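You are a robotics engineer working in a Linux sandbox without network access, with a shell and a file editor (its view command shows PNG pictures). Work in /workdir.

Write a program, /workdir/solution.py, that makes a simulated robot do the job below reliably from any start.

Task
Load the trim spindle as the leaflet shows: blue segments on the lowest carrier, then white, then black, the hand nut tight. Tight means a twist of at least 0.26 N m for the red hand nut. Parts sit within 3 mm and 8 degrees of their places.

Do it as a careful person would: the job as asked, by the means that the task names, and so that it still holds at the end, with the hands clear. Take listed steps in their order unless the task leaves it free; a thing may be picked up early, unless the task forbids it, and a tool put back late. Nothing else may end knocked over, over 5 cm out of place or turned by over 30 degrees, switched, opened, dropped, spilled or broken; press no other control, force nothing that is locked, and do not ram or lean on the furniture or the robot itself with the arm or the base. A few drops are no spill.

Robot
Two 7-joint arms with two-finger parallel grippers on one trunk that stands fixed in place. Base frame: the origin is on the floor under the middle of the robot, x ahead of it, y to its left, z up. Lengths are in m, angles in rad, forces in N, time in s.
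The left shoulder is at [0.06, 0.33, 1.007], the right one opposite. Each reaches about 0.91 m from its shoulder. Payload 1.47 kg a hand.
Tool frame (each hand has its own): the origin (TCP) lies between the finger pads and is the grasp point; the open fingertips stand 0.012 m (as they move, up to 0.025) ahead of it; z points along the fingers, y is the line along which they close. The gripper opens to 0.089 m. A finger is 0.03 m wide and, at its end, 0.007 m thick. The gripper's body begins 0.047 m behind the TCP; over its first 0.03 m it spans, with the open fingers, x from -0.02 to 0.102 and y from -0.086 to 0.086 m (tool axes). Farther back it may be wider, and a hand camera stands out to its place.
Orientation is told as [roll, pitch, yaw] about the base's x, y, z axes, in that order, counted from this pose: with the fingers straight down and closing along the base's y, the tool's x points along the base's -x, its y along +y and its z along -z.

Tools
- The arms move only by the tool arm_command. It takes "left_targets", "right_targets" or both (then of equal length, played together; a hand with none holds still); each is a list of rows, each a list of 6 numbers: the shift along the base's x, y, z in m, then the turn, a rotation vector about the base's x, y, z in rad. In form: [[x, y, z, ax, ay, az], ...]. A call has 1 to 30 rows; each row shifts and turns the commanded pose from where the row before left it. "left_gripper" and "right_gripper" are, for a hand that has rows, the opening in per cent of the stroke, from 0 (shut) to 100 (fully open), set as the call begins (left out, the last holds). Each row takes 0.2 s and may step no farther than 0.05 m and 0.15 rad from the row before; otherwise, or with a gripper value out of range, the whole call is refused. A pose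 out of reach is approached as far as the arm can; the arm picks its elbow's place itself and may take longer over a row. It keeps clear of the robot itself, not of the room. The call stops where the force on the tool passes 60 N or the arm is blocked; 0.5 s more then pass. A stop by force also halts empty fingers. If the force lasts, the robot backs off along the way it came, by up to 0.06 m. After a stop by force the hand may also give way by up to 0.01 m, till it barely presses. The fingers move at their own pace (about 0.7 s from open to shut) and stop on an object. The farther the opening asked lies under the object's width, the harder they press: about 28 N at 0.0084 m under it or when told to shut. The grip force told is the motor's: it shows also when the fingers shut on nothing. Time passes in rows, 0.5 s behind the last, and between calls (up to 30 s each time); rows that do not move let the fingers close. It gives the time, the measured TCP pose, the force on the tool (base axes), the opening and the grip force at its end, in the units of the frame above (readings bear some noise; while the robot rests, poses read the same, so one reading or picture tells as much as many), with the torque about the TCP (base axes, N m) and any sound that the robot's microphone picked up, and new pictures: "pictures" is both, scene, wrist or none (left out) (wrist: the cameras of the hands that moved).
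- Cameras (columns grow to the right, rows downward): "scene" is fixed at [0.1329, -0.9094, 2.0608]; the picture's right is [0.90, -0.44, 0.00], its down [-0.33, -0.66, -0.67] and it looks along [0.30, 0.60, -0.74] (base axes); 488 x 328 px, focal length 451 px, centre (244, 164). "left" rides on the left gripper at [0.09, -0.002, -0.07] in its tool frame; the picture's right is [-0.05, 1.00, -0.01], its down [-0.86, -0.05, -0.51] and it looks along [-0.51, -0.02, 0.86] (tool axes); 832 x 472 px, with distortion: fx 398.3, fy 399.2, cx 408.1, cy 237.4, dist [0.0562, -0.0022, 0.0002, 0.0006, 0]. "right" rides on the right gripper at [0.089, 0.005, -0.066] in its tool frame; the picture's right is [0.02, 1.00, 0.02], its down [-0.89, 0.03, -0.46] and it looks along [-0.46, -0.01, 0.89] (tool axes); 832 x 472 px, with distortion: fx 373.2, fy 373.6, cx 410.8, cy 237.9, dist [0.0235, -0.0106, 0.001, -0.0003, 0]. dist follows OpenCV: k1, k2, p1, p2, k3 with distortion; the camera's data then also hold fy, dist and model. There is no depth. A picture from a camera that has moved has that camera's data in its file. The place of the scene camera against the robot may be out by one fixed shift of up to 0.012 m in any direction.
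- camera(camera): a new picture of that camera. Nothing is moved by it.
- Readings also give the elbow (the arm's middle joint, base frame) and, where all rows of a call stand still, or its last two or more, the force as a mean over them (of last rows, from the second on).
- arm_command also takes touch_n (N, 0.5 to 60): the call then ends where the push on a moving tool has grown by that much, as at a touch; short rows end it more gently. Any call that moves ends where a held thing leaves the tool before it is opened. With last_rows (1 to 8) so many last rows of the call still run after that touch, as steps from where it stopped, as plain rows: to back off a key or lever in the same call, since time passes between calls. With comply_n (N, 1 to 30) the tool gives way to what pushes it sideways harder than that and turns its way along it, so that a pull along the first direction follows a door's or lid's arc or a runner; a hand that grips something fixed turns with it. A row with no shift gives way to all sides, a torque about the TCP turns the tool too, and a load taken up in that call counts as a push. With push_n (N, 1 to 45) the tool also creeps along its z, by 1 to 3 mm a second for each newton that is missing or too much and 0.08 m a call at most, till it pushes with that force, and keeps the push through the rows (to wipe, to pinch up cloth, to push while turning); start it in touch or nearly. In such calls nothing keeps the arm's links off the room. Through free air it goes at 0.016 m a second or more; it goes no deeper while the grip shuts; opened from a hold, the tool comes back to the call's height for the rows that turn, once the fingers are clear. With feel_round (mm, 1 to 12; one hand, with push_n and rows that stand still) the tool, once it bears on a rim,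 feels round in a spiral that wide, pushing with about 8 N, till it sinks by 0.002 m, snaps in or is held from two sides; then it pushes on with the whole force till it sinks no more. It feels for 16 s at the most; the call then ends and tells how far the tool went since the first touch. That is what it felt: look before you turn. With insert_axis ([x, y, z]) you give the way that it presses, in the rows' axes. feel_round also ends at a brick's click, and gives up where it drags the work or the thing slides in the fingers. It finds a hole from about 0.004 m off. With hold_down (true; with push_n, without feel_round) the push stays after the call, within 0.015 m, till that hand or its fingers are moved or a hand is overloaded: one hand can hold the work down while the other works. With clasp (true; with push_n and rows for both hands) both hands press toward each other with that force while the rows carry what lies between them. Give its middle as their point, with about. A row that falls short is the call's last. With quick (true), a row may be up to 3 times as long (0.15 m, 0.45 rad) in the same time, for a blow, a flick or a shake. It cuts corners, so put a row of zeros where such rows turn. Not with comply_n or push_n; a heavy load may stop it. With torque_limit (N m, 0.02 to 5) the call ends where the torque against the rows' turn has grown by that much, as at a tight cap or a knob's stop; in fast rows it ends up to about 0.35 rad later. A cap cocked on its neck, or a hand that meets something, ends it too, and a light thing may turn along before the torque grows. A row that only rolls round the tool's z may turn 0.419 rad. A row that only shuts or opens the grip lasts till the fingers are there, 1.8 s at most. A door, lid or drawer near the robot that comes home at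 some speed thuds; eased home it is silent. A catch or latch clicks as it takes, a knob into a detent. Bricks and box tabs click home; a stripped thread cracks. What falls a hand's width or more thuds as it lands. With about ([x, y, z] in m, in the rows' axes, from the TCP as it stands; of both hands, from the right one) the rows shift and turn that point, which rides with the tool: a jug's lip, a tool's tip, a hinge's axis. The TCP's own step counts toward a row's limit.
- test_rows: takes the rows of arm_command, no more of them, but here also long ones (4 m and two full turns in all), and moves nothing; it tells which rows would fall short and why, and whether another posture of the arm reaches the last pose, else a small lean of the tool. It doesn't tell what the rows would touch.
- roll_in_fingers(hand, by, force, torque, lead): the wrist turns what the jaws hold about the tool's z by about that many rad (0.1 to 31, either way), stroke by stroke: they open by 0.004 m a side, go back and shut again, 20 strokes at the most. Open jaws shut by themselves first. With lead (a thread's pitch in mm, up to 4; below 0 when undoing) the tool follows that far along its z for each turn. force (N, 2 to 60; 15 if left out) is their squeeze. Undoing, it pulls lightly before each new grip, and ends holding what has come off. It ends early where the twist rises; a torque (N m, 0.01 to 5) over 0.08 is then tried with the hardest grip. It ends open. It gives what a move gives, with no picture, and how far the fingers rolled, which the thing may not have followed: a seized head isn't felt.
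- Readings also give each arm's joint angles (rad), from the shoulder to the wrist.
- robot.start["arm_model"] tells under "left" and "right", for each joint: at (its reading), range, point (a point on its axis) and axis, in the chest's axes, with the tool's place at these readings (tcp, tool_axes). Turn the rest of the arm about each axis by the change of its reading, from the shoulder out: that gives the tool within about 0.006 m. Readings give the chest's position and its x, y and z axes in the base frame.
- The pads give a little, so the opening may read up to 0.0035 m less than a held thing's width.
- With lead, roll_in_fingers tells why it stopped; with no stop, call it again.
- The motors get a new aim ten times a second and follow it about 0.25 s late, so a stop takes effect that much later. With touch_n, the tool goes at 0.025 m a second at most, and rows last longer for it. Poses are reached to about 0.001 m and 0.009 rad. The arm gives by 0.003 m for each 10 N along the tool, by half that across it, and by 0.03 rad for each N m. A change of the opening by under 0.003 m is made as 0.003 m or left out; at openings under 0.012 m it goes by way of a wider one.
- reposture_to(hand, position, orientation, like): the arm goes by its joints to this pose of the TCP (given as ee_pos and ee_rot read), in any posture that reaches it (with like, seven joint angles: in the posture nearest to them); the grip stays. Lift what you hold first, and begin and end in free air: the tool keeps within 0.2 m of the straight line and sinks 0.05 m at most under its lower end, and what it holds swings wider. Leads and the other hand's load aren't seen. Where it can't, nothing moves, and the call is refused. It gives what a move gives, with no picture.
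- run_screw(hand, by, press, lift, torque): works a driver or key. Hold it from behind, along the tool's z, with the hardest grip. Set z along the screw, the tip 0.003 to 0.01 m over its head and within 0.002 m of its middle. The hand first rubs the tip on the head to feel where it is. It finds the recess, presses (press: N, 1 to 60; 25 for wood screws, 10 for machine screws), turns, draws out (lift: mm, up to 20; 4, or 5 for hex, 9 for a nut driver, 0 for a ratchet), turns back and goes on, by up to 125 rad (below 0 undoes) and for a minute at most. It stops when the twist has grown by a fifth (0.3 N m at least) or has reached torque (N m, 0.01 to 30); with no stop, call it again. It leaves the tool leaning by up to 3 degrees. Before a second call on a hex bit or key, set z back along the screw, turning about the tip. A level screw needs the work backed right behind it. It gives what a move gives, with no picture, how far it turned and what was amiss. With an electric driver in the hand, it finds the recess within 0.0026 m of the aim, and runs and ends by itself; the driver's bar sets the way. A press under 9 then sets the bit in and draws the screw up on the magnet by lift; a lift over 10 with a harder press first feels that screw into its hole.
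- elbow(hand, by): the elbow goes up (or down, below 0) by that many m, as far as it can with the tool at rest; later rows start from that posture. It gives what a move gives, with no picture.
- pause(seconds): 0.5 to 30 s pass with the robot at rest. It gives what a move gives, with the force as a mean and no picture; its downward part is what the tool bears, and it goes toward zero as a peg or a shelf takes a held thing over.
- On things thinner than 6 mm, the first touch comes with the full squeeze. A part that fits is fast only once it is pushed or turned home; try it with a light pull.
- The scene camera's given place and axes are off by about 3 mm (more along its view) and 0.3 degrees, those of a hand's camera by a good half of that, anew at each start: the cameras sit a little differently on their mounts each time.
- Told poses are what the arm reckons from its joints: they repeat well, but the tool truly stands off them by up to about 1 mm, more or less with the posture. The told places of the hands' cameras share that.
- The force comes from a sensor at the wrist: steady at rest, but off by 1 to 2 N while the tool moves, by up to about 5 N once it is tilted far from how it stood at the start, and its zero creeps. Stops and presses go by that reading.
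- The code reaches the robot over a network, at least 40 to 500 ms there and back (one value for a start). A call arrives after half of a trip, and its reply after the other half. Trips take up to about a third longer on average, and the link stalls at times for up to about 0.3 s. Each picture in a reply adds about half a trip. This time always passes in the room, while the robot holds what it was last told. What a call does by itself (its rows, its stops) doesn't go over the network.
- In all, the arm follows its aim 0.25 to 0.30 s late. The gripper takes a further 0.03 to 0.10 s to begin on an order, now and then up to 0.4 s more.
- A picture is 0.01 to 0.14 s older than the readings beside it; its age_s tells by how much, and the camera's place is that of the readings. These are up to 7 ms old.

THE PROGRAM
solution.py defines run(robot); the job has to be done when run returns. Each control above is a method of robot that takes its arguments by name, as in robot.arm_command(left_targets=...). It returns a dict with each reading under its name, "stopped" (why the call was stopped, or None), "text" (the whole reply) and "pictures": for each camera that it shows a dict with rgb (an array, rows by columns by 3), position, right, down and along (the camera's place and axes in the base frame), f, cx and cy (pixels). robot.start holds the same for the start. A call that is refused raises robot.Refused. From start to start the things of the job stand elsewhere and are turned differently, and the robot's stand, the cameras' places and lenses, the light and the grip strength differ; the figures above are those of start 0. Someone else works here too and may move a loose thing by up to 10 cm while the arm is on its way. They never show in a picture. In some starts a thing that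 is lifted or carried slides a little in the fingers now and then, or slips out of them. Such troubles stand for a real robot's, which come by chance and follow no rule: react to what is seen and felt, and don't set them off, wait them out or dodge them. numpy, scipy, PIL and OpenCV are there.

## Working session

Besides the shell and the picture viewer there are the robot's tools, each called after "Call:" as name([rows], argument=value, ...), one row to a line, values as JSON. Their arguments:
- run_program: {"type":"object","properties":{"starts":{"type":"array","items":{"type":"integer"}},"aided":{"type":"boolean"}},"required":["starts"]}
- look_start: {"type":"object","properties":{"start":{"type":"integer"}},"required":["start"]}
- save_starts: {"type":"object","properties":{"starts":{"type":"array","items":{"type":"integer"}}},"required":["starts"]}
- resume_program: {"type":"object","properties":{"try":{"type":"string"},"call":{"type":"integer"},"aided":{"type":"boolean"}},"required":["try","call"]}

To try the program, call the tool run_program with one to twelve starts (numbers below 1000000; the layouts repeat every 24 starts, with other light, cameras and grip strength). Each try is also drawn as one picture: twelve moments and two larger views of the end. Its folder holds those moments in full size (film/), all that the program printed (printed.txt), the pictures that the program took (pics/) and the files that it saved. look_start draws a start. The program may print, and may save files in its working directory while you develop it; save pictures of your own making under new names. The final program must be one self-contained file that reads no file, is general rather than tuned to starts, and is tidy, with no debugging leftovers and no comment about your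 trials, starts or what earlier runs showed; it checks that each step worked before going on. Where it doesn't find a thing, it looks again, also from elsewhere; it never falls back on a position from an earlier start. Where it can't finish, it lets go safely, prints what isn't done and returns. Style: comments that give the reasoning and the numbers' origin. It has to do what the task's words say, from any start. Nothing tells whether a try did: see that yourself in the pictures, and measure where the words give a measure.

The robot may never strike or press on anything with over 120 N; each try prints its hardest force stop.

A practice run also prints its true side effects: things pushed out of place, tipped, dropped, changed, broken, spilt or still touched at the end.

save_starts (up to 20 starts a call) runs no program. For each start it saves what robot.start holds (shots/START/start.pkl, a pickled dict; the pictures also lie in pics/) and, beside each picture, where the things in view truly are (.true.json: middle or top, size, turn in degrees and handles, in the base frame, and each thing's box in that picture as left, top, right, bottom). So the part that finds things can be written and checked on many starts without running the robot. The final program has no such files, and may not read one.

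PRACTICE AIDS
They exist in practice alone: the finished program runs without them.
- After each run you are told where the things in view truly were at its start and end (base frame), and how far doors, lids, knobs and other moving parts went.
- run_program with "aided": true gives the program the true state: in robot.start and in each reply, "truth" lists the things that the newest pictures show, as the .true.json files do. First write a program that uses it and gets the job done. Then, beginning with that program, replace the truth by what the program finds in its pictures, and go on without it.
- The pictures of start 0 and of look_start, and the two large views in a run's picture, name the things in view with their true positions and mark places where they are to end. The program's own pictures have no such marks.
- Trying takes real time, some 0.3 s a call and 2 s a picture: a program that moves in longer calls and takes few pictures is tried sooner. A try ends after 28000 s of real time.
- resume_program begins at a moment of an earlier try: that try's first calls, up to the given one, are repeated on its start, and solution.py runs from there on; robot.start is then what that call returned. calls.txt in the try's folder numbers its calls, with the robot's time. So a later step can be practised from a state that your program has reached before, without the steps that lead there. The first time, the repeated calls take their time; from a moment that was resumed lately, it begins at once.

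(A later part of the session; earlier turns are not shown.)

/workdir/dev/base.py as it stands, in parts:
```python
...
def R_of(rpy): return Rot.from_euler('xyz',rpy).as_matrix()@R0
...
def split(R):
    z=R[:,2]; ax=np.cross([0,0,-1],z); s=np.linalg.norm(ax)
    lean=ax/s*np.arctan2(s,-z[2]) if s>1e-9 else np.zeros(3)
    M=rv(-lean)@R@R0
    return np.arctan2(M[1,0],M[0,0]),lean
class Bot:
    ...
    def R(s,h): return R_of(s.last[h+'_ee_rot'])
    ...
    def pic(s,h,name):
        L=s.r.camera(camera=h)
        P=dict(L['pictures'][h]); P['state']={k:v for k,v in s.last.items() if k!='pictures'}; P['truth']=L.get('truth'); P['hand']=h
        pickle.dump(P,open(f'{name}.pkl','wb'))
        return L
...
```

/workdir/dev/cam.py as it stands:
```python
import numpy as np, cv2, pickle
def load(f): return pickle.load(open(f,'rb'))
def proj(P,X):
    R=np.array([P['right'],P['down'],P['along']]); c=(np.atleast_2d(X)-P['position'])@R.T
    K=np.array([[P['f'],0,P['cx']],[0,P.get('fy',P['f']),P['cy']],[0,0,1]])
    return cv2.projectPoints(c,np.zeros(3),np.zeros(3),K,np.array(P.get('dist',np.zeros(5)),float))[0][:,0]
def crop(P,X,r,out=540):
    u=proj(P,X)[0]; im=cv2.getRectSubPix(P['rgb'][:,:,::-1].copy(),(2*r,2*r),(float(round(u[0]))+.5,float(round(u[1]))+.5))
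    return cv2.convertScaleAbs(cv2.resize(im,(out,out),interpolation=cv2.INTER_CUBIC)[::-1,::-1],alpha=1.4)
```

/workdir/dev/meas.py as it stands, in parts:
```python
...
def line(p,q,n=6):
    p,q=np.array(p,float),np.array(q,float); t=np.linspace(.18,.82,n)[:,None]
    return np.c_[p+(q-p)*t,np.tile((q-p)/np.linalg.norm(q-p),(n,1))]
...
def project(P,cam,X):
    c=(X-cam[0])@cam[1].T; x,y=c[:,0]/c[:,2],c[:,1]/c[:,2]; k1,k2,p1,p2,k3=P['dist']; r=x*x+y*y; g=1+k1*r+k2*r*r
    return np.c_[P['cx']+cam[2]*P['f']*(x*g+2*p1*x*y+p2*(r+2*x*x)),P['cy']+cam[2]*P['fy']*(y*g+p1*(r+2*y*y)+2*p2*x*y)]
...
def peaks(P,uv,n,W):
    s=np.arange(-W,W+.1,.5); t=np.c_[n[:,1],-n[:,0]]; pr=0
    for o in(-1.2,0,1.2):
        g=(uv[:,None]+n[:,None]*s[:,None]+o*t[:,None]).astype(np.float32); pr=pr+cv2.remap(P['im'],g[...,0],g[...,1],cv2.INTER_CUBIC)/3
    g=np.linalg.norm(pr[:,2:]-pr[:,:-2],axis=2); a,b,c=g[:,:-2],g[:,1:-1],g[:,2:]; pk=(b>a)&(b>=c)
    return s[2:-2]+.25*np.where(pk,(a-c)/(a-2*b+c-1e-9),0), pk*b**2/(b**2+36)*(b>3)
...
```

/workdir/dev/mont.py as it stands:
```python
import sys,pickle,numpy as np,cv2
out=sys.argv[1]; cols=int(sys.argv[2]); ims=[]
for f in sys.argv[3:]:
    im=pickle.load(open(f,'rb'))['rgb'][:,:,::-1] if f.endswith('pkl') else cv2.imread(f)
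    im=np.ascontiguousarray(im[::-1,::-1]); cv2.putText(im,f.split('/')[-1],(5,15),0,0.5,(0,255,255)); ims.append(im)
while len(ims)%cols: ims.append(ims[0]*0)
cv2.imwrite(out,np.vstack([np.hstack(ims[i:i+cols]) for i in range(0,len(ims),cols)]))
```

```bash
cd /workdir/runs/006_start0; sed -e "s/'stops so far': '[^']*'//" -e "s/'right_mean force': [^]]*\]//" -e 's/ q \[[^]]*\]//' -e "s/'size': [^]]*\], //g" -e "s/, 'foot_top_z': [^]]*\]//g" -e "s/'name': //g; s/'centre': //g; s/; the commanded pose is now the measured one//g" -e "s/'stopped in row.*//" -e 's/stopped in row//' printed.txt | grep -v "^      err" | awk '!/^ [lr] /||/hand/' | grep -v "^left_\|^right_" | sed 's/  */ /g; s/, /,/g' | cut -c1-260; python3 ../../dev/mont.py ../../dev/m1.png 2 c0b.pkl c0c.pkl g0b.pkl g0c.pkl g1c.pkl n2.pkl
```

```text
[ 0.47200378 -0.45749313 1.0197448 ] [-0.00804418 0.00253511 -0.99996613]
repost r [0.4716,-0.4573,1.0193] [-0.003,0.0,-1.941] F [0.2,0.8,0.0] T [-0.12,0.03,0.0] w 0.0888 0.0 
[0.56199933 0.27954377 1.00850122] [-8.22940781e-03 7.92826922e-04 -9.99965909e-01]
repost l [0.5624,0.2794,1.0075] [0.006,-0.002,1.541] F [0.0,0.2,0.4] T [-0.03,-0.01,0.0] w 0.0888 0.0 
[{'spindle stand',[0.673,0.232,0.798],'yaw': -106.0,'tilt': 0}]
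grip l [0.6724,0.2317,0.8365] [-0.004,-0.005,1.281] F [-1.1,-0.3,1.3] T [0.02,0.07,0.01] w 0.012 28.2 {'left_mean force': [-0.17,-0.3,0.49],}
weigh l [0.6721,0.2316,0.8404] [0.007,0.001,1.288] F [0.1,-0.1,-14.3] T [0.02,0.01,0.0] w 0.012 27.6 {'left_mean force': [0.05,-0.03,-14.23],}
touch l [0.626,0.2,0.8393] [-0.003,0.002,0.611] F [0.0,0.3,-13.9] T [-0.05,0.0,0.0] w 0.012 28.4 
weigh l [0.626,0.2001,0.8391] [-0.003,0.002,0.611] F [-0.1,0.4,-14.0] T [-0.05,-0.01,0.0] w 0.012 27.8 {'left_mean force': [0.03,0.27,-13.98],}
grip l [0.6261,0.2,0.8391] [-0.002,0.002,0.611] F [0.1,-0.2,0.4] T [0.04,0.0,0.0] w 0.0296 0.0 {'left_mean force': [-0.08,-0.15,-1.41],}
[{'spindle stand',[0.627,0.199,0.798],'yaw': -145.0,'tilt': 0}]
grip l [0.5374,0.3246,0.7684] [-0.002,-0.003,1.629] F [-0.5,-0.1,0.6] T [0.01,-0.1,0.0] w 0.0296 28.2 {'left_mean force': [-0.26,0.08,0.44],}
weigh l [0.5385,0.3254,0.9057] [0.004,0.0,1.62] F [0.2,-0.1,-0.8] T [0.01,0.02,0.0] w 0.0296 27.9 {'left_mean force': [0.17,-0.17,-0.82],}
[{'trim carrier',[0.627,0.2,0.886],'yaw': -55.0,'tilt': 0},{'trim carrier',[0.689,0.382,0.752],'yaw': -68.0,'tilt': 0},{'trim carrier',[0.627,0.506,0.752],'yaw': -72.0,'tilt': 0}] [{'spindle stand',[0.627,0.199,0.798],'yaw': -145.0,'tilt': 0}]
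touch l [0.6262,0.1996,0.8523] [-0.002,0.0,2.185] F [0.1,-0.7,-0.6] T [0.08,0.0,0.01] w 0.0296 27.8 
touch l [0.6266,0.1996,0.8137] [-0.002,0.002,2.185] F [-1.3,0.8,0.7] T [-0.07,-0.02,-0.01] w 0.0296 27.6 7 (left hand): the force on the tool changed by as much as was asked; the commanded pose now lies on the row's line,as far along as the tool got {
grip l [0.6267,0.1996,0.8138] [-0.002,0.002,2.185] F [0.0,0.0,0.3] T [0.0,0.02,0.0] w 0.0448 0.1 {'left_mean force': [-0.15,0.26,0.37],}
[{'trim carrier',[0.627,0.199,0.768],'yaw': -55.0,'tilt': 0},{'trim carrier',[0.689,0.382,0.752],'yaw': -68.0,'tilt': 0},{'trim carrier',[0.627,0.506,0.752],'yaw': -72.0,'tilt': 0}] [{'spindle stand',[0.627,0.199,0.798],'yaw': -145.0,'tilt': 0}]
grip l [0.5405,0.2016,0.7728] [-0.038,-0.134,1.885] F [-1.3,-0.7,3.6] T [-0.06,0.09,0.03] w 0.0 22.3 1 (left hand): the force on the tool passed its limit at 99 N (the readings are from after the stop) {'left_mean force': [10.91,6.83,19.83],,,
[0.58316302 0.16992645 0.77837879]
touch l [0.5831,0.1698,0.7846] [-0.009,-0.147,0.612] F [-0.3,0.5,0.5] T [-0.04,0.0,-0.01] w 0.0 21.8 7 (left hand): the force on the tool changed by as much as was asked; the commanded pose now lies on the row's line,as far along as the tool got {,
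grip l [0.5832,0.1691,0.7842] [-0.009,-0.148,0.612] F [-0.1,0.3,0.0] T [-0.04,-0.02,0.0] w 0.0688 0.0 {'left_mean force': [-0.06,0.26,0.22],,}
[0.5904703 0.17504455 0.7545 ] 125.00783587412872 []
grip l [0.6277,0.5057,0.7696] [0.0,0.0,1.885] F [0.0,0.2,0.4] T [-0.06,0.11,0.0] w 0.0296 28.5 {'left_mean force': [0.07,0.21,0.5],,}
weigh l [0.6263,0.5061,0.9059] [-0.002,0.0,1.885] F [0.3,0.1,-1.1] T [-0.02,0.06,-0.01] w 0.0296 27.6 {'left_mean force': [0.29,0.12,-1.13],,}
[{'trim carrier',[0.626,0.2,0.768],'yaw': -54.0,'tilt': 0},{'trim carrier',[0.689,0.382,0.752],'yaw': -68.0,'tilt': 0},{'trim carrier',[0.627,0.201,0.884],'yaw': -55.0,'tilt': 0}] [{'spindle stand',[0.626,0.2,0.798],'yaw': -144.0,'tilt': 0}]
touch l [0.6265,0.1993,0.8739] [0.003,-0.003,2.176] F [0.1,-0.1,-0.6] T [0.02,0.02,0.0] w 0.0296 27.6 8 (left hand): the force on the tool changed by as much as was asked; the commanded pose now lies on the row's line,as far along as the tool got {,
feel l [0.625,0.1998,0.8169] [-0.007,0.009,2.201] F [-1.5,0.2,0.6] T [-0.05,0.02,0.0] w 0.0296 28.0 2 (left hand): it sank and bears again,or is held from two sides {'left_mean force': [-1.74,-0.95,4.22],,'the left tool went since the first touch': [-0.001,0.0
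touch l [0.6251,0.1997,0.8169] [-0.009,0.009,2.199] F [-0.2,0.6,0.4] T [-0.05,0.01,0.0] w 0.0296 28.0 9 (left hand): the force on the tool changed by as much as was asked; the commanded pose now lies on the row's line,as far along as the tool got {,
grip l [0.6251,0.1997,0.8168] [-0.009,0.011,2.199] F [-0.2,0.3,0.2] T [-0.05,-0.02,0.0] w 0.0448 0.1 {'left_mean force': [-0.11,0.32,0.29],,}
[{'trim carrier',[0.625,0.2,0.768],'yaw': -53.0,'tilt': 0},{'trim carrier',[0.689,0.382,0.752],'yaw': -68.0,'tilt': 0},{'trim carrier',[0.626,0.2,0.799],'yaw': -54.0,'tilt': 0}] [{'spindle stand',[0.625,0.2,0.798],'yaw': -144.0,'tilt': 0}]
grip l [0.5096,0.0728,0.7622] [-0.002,-0.002,0.314] F [0.4,-0.2,2.4] T [0.04,0.06,-0.01] w 0.062 27.7 {'left_mean force': [-0.25,-0.09,2.18],,}
[0.65449758 0.15945586 0.811 ]
touch l [0.6544,0.1599,0.8131] [0.0,-0.002,2.187] F [0.2,0.1,1.0] T [-0.01,0.06,0.01] w 0.062 28.0 10 (left hand): the force on the tool changed by as much as was asked; the commanded pose now lies on the row's line,as far along as the tool got {,
grip l [0.6544,0.1599,0.8131] [0.0,-0.002,2.187] F [0.4,0.0,0.5] T [-0.01,0.07,0.01] w 0.0692 0.0 {'left_mean force': [0.38,0.06,0.53],,}
[0.65105545 0.1643703 0.786 ] 215.00783587412872 [{'black trim segment',[0.651,0.165,0.794],'yaw': -145.0,'tilt': 0}]
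grip l [0.6892,0.3822,0.7681] [0.0,0.0,1.955] F [-1.2,-0.5,2.5] T [0.13,0.0,0.05] w 0.0296 27.8 {'left_mean force': [-0.55,0.12,0.86],,}
weigh l [0.6885,0.3821,0.9054] [0.0,0.0,1.955] F [0.0,-0.5,-1.0] T [0.06,0.01,0.0] w 0.0296 27.3 {'left_mean force': [0.07,-0.46,-0.86],,}
[{'trim carrier',[0.625,0.2,0.768],'yaw': -53.0,'tilt': 0},{'trim carrier',[0.627,0.201,0.885],'yaw': -56.0,'tilt': 0},{'trim carrier',[0.625,0.2,0.799],'yaw': -54.0,'tilt': 0}] [{'spindle stand',[0.625,0.2,0.798],'yaw': -144.0,'tilt': 0}]
touch l [0.6256,0.1998,0.8739] [-0.003,0.002,2.176] F [-0.7,0.3,0.0] T [-0.03,0.08,0.02] w 0.0296 27.7 8 (left hand): the force on the tool changed by as much as was asked; the commanded pose now lies on the row's line,as far along as the tool got {,
feel l [0.625,0.2002,0.847] [-0.004,0.005,2.187] F [-0.3,-0.4,0.7] T [0.04,-0.02,0.01] w 0.0296 27.9 2 (left hand): it sank and bears again,or is held from two sides {'left_mean force': [-1.38,-0.12,3.0],,'the left tool went since the first touch': [-0.0005,0.
touch l [0.625,0.2002,0.847] [-0.002,0.004,2.185] F [-0.3,-0.4,0.9] T [0.07,0.0,0.0] w 0.0296 28.0 10 (left hand): the force on the tool changed by as much as was asked; the commanded pose now lies on the row's line,as far along as the tool got {,
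grip l [0.6248,0.1989,0.8471] [-0.004,0.004,2.185] F [0.0,-0.1,0.6] T [0.0,0.01,0.01] w 0.0448 0.1 {'left_mean force': [-0.13,-0.29,0.52],,}
[{'trim carrier',[0.625,0.2,0.768],'yaw': -53.0,'tilt': 0},{'trim carrier',[0.626,0.2,0.831],'yaw': -55.0,'tilt': 0},{'trim carrier',[0.626,0.2,0.799],'yaw': -54.0,'tilt': 0}] [{'spindle stand',[0.625,0.2,0.798],'yaw': -144.0,'tilt': 0}]
grip l [0.62,0.068,0.7731] [0.002,-0.002,0.03] F [0.3,-0.2,0.2] T [0.01,0.05,0.0] w 0.0 20.6 1 (left hand): the held thing left the tool {'left_mean force': [-2.08,-0.52,13.68],,,
[0.66664414 0.22839758 0.8425 ]
touch l [0.6669,0.2285,0.8458] [-0.004,0.005,-2.529] F [0.0,0.4,1.0] T [-0.04,0.02,0.02] w 0.0 22.2 8 (left hand): the force on the tool changed by as much as was asked; the commanded pose now lies on the row's line,as far along as the tool got {,
grip l [0.6667,0.2281,0.8453] [-0.004,0.005,-2.529] F [-0.3,0.1,0.2] T [-0.02,-0.03,0.01] w 0.0688 0.1 {'left_mean force': [-0.33,0.17,0.53],,}
[0.6617297 0.22495545 0.8175 ] 305.0078358741287 [{'black trim segment',[0.651,0.165,0.794],'yaw': -145.0,'tilt': 0}]
grip r [0.6805,-0.1146,0.7685] [0.005,-0.002,-1.002] F [0.4,1.3,2.1] T [-0.07,0.02,0.0] w 0.0376 28.0 {'left_mean force': [0.33,0.2,0.58],,}
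touch r [0.5399,0.0619,0.7685] [0.0,0.002,-0.99] F [0.1,0.2,0.7] T [-0.06,0.06,0.01] w 0.0376 27.6 10 (right hand): the force on the tool changed by as much as was asked; the commanded pose now lies on the row's line,as far along as the tool got {,
grip r [0.5394,0.061,0.7696] [0.0,0.002,-0.99] F [0.3,0.4,0.3] T [-0.06,0.06,0.0] w 0.0504 0.1 {'left_mean force': [-0.08,0.24,0.24],,}
touch r [0.5802,-0.1102,0.7608] [0.0,-0.005,-0.997] F [-0.3,0.1,1.7] T [-0.03,0.03,0.02] w 0.0884 0.0 6 (right hand): the force on the tool changed by as much as was asked; the commanded pose now lies on the row's line,as far along as the tool got {,
touch r [0.5807,-0.1104,0.7648] [0.005,-0.007,-1.0] F [0.6,-0.1,1.1] T [-0.04,0.03,-0.02] w 0.0765 0.0 5 (right hand): the force on the tool changed by as much as was asked; the commanded pose now lies on the row's line,as far along as the tool got {,
touch r [0.5815,-0.1101,0.7611] [0.002,0.002,-1.002] F [0.2,0.4,1.0] T [-0.08,0.06,0.0] w 0.0624 0.1 5 (right hand): the force on the tool changed by as much as was asked; the commanded pose now lies on the row's line,as far along as the tool got {,
touch r [0.5807,-0.1099,0.7591] [-0.002,0.0,-1.002] F [0.4,0.5,0.3] T [-0.06,0.02,-0.01] w 0.0456 0.4 6 (right hand): the force on the tool changed by as much as was asked; the commanded pose now lies on the row's line,as far along as the tool got {,
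touch r [0.5795,-0.1097,0.7608] [-0.003,0.0,-1.002] F [0.4,0.5,0.6] T [-0.09,0.08,0.0] w 0.0304 0.0 5 (right hand): the force on the tool changed by as much as was asked; the commanded pose now lies on the row's line,as far along as the tool got {,
touch r [0.5805,-0.1102,0.7609] [0.0,0.0,-1.0] F [0.8,0.7,0.5] T [-0.06,0.12,0.0] w 0.0116 0.0 5 (right hand): the force on the tool changed by as much as was asked; the commanded pose now lies on the row's line,as far along as the tool got {,
grip l [0.539,0.0598,0.7677] [-0.002,-0.001,1.499] F [0.5,0.4,0.5] T [-0.08,0.06,0.0] w 0.0372 28.0 {'left_mean force': [0.42,0.33,0.38],,}
touch l [0.626,0.1993,0.8911] [-0.004,-0.002,1.503] F [-0.4,-0.1,0.3] T [-0.01,0.02,0.01] w 0.0372 27.9 8 (left hand): the force on the tool changed by as much as was asked; the commanded pose now lies on the row's line,as far along as the tool got {,
feel l [0.6251,0.199,0.8847] [-0.002,-0.002,1.503] F [-0.2,0.4,0.4] T [-0.06,-0.02,0.0] w 0.0372 27.9 2 (left hand): it sank and bears again,or is held from two sides {'left_mean force': [-1.99,0.5,3.99],,'the left tool went since the first touch': [-0.0013,-0
roll l [0.6248,0.2,0.8826] [-0.005,0.007,0.096] F [0.3,0.3,0.2] T [-0.05,0.06,0.0] w 0.0552 0.0 {'left_mean force': [0.32,0.19,0.13],,,'fingers rolled': 17.104,'strokes': 6}
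[{'spindle stand',[0.625,0.2,0.798],'yaw': -144.0,'tilt': 0}]
roll l [0.6249,0.2,0.8809] [0.009,0.007,1.288] F [0.4,0.2,-0.1] T [-0.04,0.09,0.0] w 0.0555 0.2 the twist at the wrist rose to the torque asked for {'left_mean force': [0.55,0.22,-0.15],,,'fingers rolled': 15.167,'strokes': 7}
[{'spindle stand',[0.625,0.2,0.798],'yaw': -148.0,'tilt': 0}]
clock: 397.4
chest position: [0.0001,0.0001,1.0069]
chest axes: [[1.0,0.0,0.0],[0.0,1.0,0.0],[0.0,0.0,1.0]]
stops so far: 1,the hardest at 99 N
fingers rolled: 15.167
strokes: 7
stopped: the twist at the wrist rose to the torque asked for
```

View /workdir/dev/m1.png

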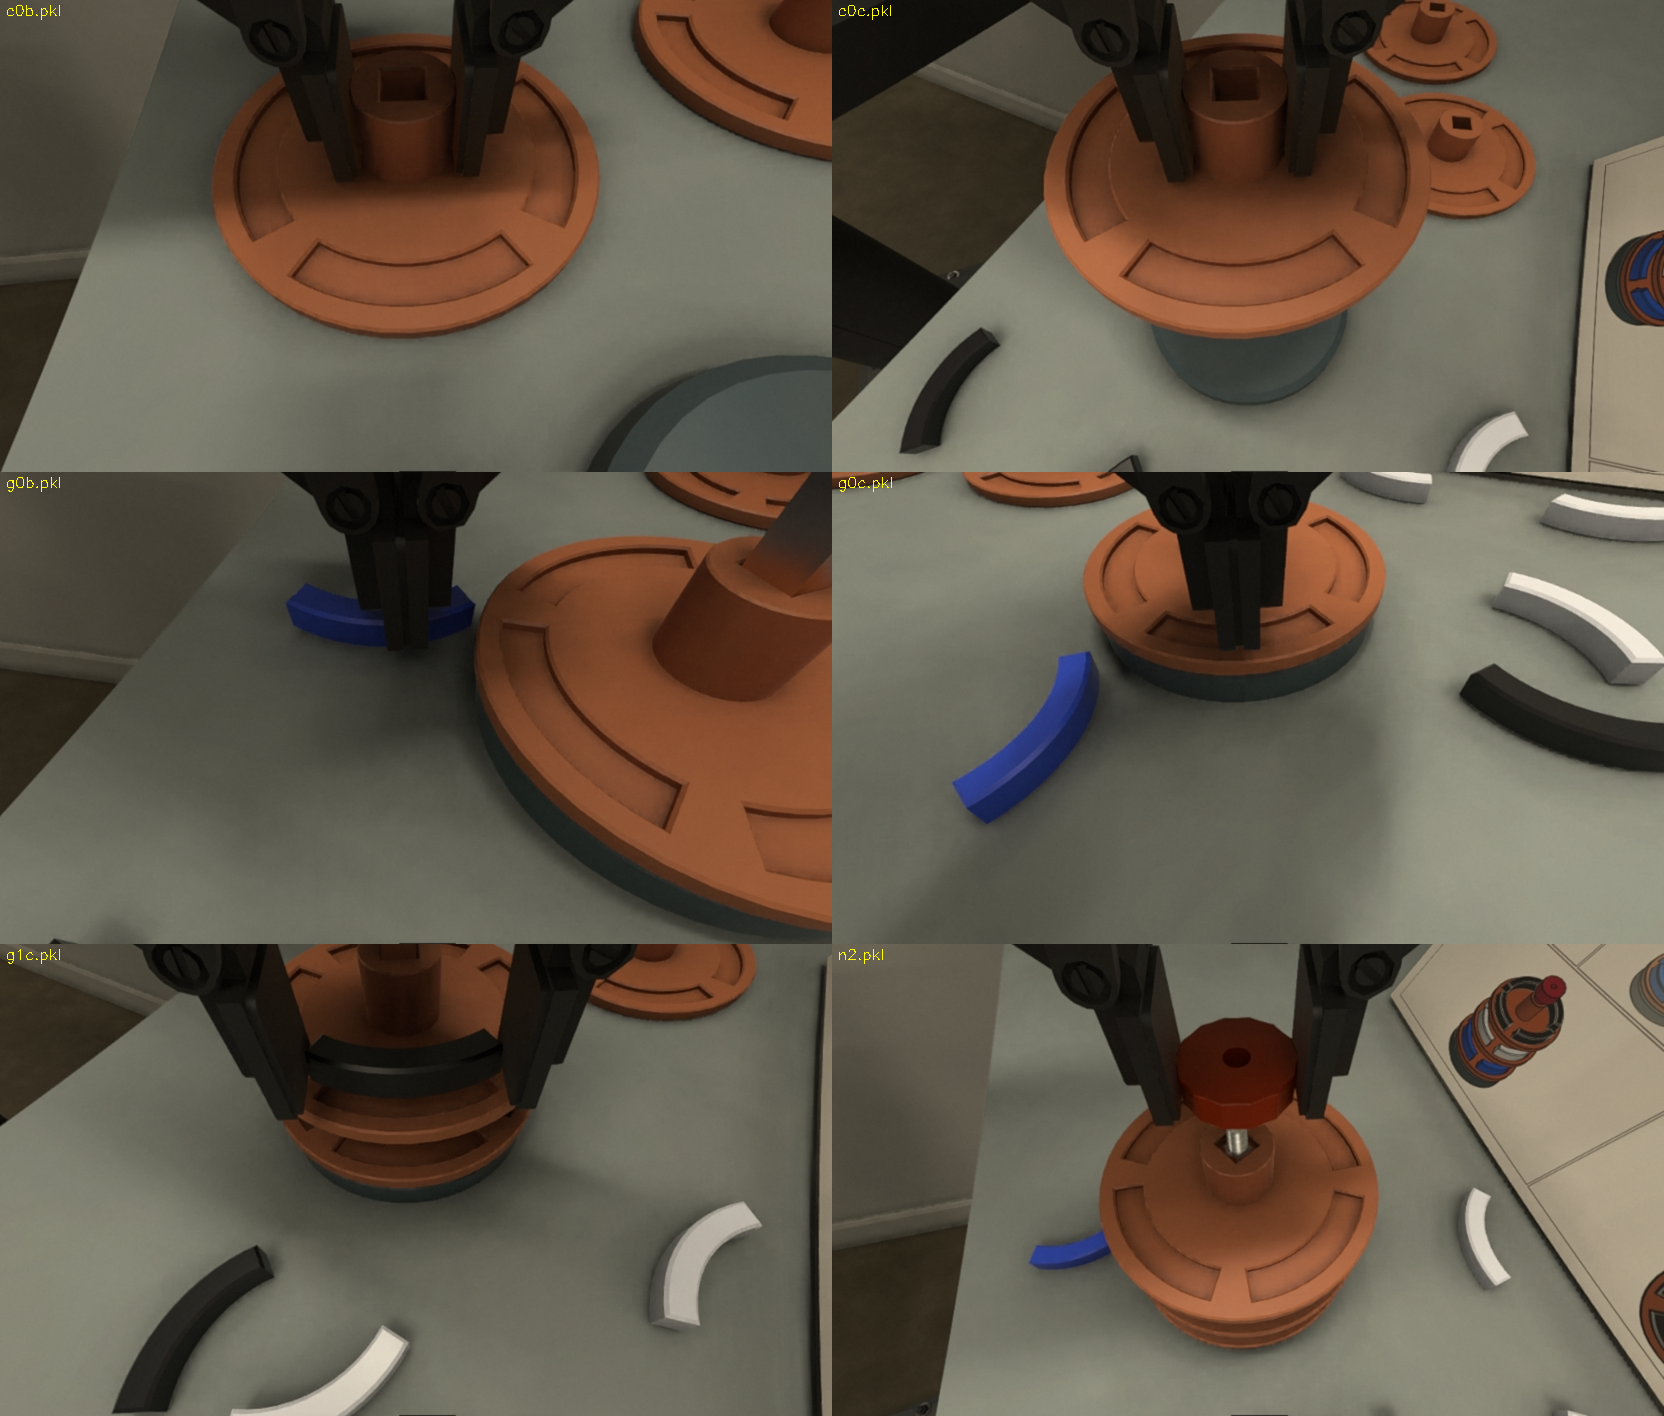

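```bash
cd /workdir/dev; export OMP_NUM_THREADS=1; cat > fing.py <<'E'
from meas import *
def edges(d):
    E=[]
    for s in(1,-1):
        w=44.4
        E+=[line([-13,s*w,d[0]],[13,s*w,d[0]],10),line([15,s*(w+0),d[1]],[15,s*(w+7),d[1]],6),line([15,s*(w+d[2]),-2],[15,s*(w+d[2]),12],8),line([d[3],s*w,-20],[d[3],s*w,10],10)]
    return np.vstack(E)
V=[]
for s in range(24):
    st=load(f'../shots/{s}/start.pkl')
    for h in('left','right'):
        P=dict(st['pictures'][h]); P['state']=st; P['hand']=h; V.append(P)
for n in 'carA0 carA1 carA2 stA1 nutA0 nutA1 nutA2'.split(): V.append(load(f'../runs/005_start0/{n}.pkl'))
for P in V: P['im']=cv2.GaussianBlur(P['rgb'].astype(np.float32),(0,0),.6); P['o']=np.zeros(3)
def uvs(P,d,o,dt=0):
    h=P['hand']; R=R_of(P['state'][h+'_ee_rot']); E=edges(d)
    return project(P,(P['position'],np.array([P['right'],P['down'],P['along']]),1),(E[:,:3]+dt*E[:,3:]-o)@R.T*1e-3+P['state'][h+'_ee_pos'])
d=np.array([12,12,7,-15.])
for sg in(8,8,6,5,4,3,2,2,1.5,1,1,1):
    n=4+3*len(V); A=np.eye(n)/1.5**2; A[:4,:4]=np.eye(4)*1e-3; b=np.r_[np.zeros(4),-np.concatenate([P['o'] for P in V])/1.5**2]
    for i,P in enumerate(V):
        uv=uvs(P,d,P['o']); t=uvs(P,d,P['o'],.1)-uv; t/=np.linalg.norm(t,axis=1)[:,None]; nn=np.c_[-t[:,1],t[:,0]]
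        tt,s=peaks(P,uv,nn,3*sg+2); w=s**3*np.exp(-tt**2/2/sg**2); W=w.sum(1); e=(w*tt).sum(1)/(W+1e-9); W=W/(W+.3)*(uv[:,1]<466)
        J=np.zeros((len(uv),n))
        for k in range(4): J[:,k]=((uvs(P,d+np.eye(4)[k]*.01,P['o'])-uv)*nn).sum(1)/.01
        for k in range(3): J[:,4+3*i+k]=((uvs(P,d,P['o']+np.eye(3)[k]*.01)-uv)*nn).sum(1)/.01
        A+=J.T@(J*W[:,None])/sg**2; b+=J.T@(W*e)/sg**2; P['r']=(W.mean(),np.sqrt((W*e*e).sum()/W.sum()))
    x=np.linalg.solve(A,b); d+=x[:4]
    for i,P in enumerate(V): P['o']+=x[4+3*i:7+3*i]
print(d); O=np.array([P['o'] for P in V]); print(O[:48].mean(0),O[:48].std(0),np.linalg.norm(O[:48],axis=1).round(1)); print(O[:2].round(2),O[48:].round(2)); r=np.array([P['r'] for P in V]); print(r.min(0),r.mean(0),r.max(0))
ims=[]
for P in (V[1],V[20],V[49]):
    uv=uvs(P,d,P['o']); Z=4; im=cv2.convertScaleAbs(cv2.resize(P['rgb'][:,:,::-1],None,fx=Z,fy=Z,interpolation=cv2.INTER_CUBIC),alpha=1.8)
    for u in uv: cv2.circle(im,tuple(np.round((u+.5)*Z-.5).astype(int).tolist()),2,(0,255,0),-1)
    ims.append(cv2.getRectSubPix(im,(450,500),tuple(uv[:34].mean(0)*Z)))
cv2.imwrite('m1.png',np.hstack(ims))
E
python3 fing.py
```

```text
[ 11.26672908  11.07119964   7.55679938 -14.57912318]
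[-0.54598016 -0.14972452  0.23503366] [1.38862448 1.37756101 1.72630524] [2.2 2.  1.6 2.7 0.6 2.4 2.5 3.3 2.5 2.9 3.8 1.8 1.  5.3 3.5 4.1 2.5 3.4
 0.4 3.6 1.3 2.2 1.8 2.1 2.1 4.4 3.7 1.4 2.2 2.3 3.4 2.4 2.2 3.  4.7 2.1
 3.  1.9 1.4 1.7 2.6 0.7 2.7 2.9 3.2 2.1 1.  2.1]
[[ 0.47 -0.7  -2.02]
 [-0.32  0.9  -1.71]] [[ 0.62 -1.12 -2.12]
 [ 1.21 -0.74 -2.24]
 [ 0.3  -0.75 -1.52]
 [ 0.44 -0.64 -1.94]
 [ 0.05  1.38 -1.17]
 [-0.58  1.27 -0.37]
 [-0.36  1.19 -1.92]]
[0.49376309 0.11358305] [0.65542045 0.30980081] [0.75451907 0.70255112]
```

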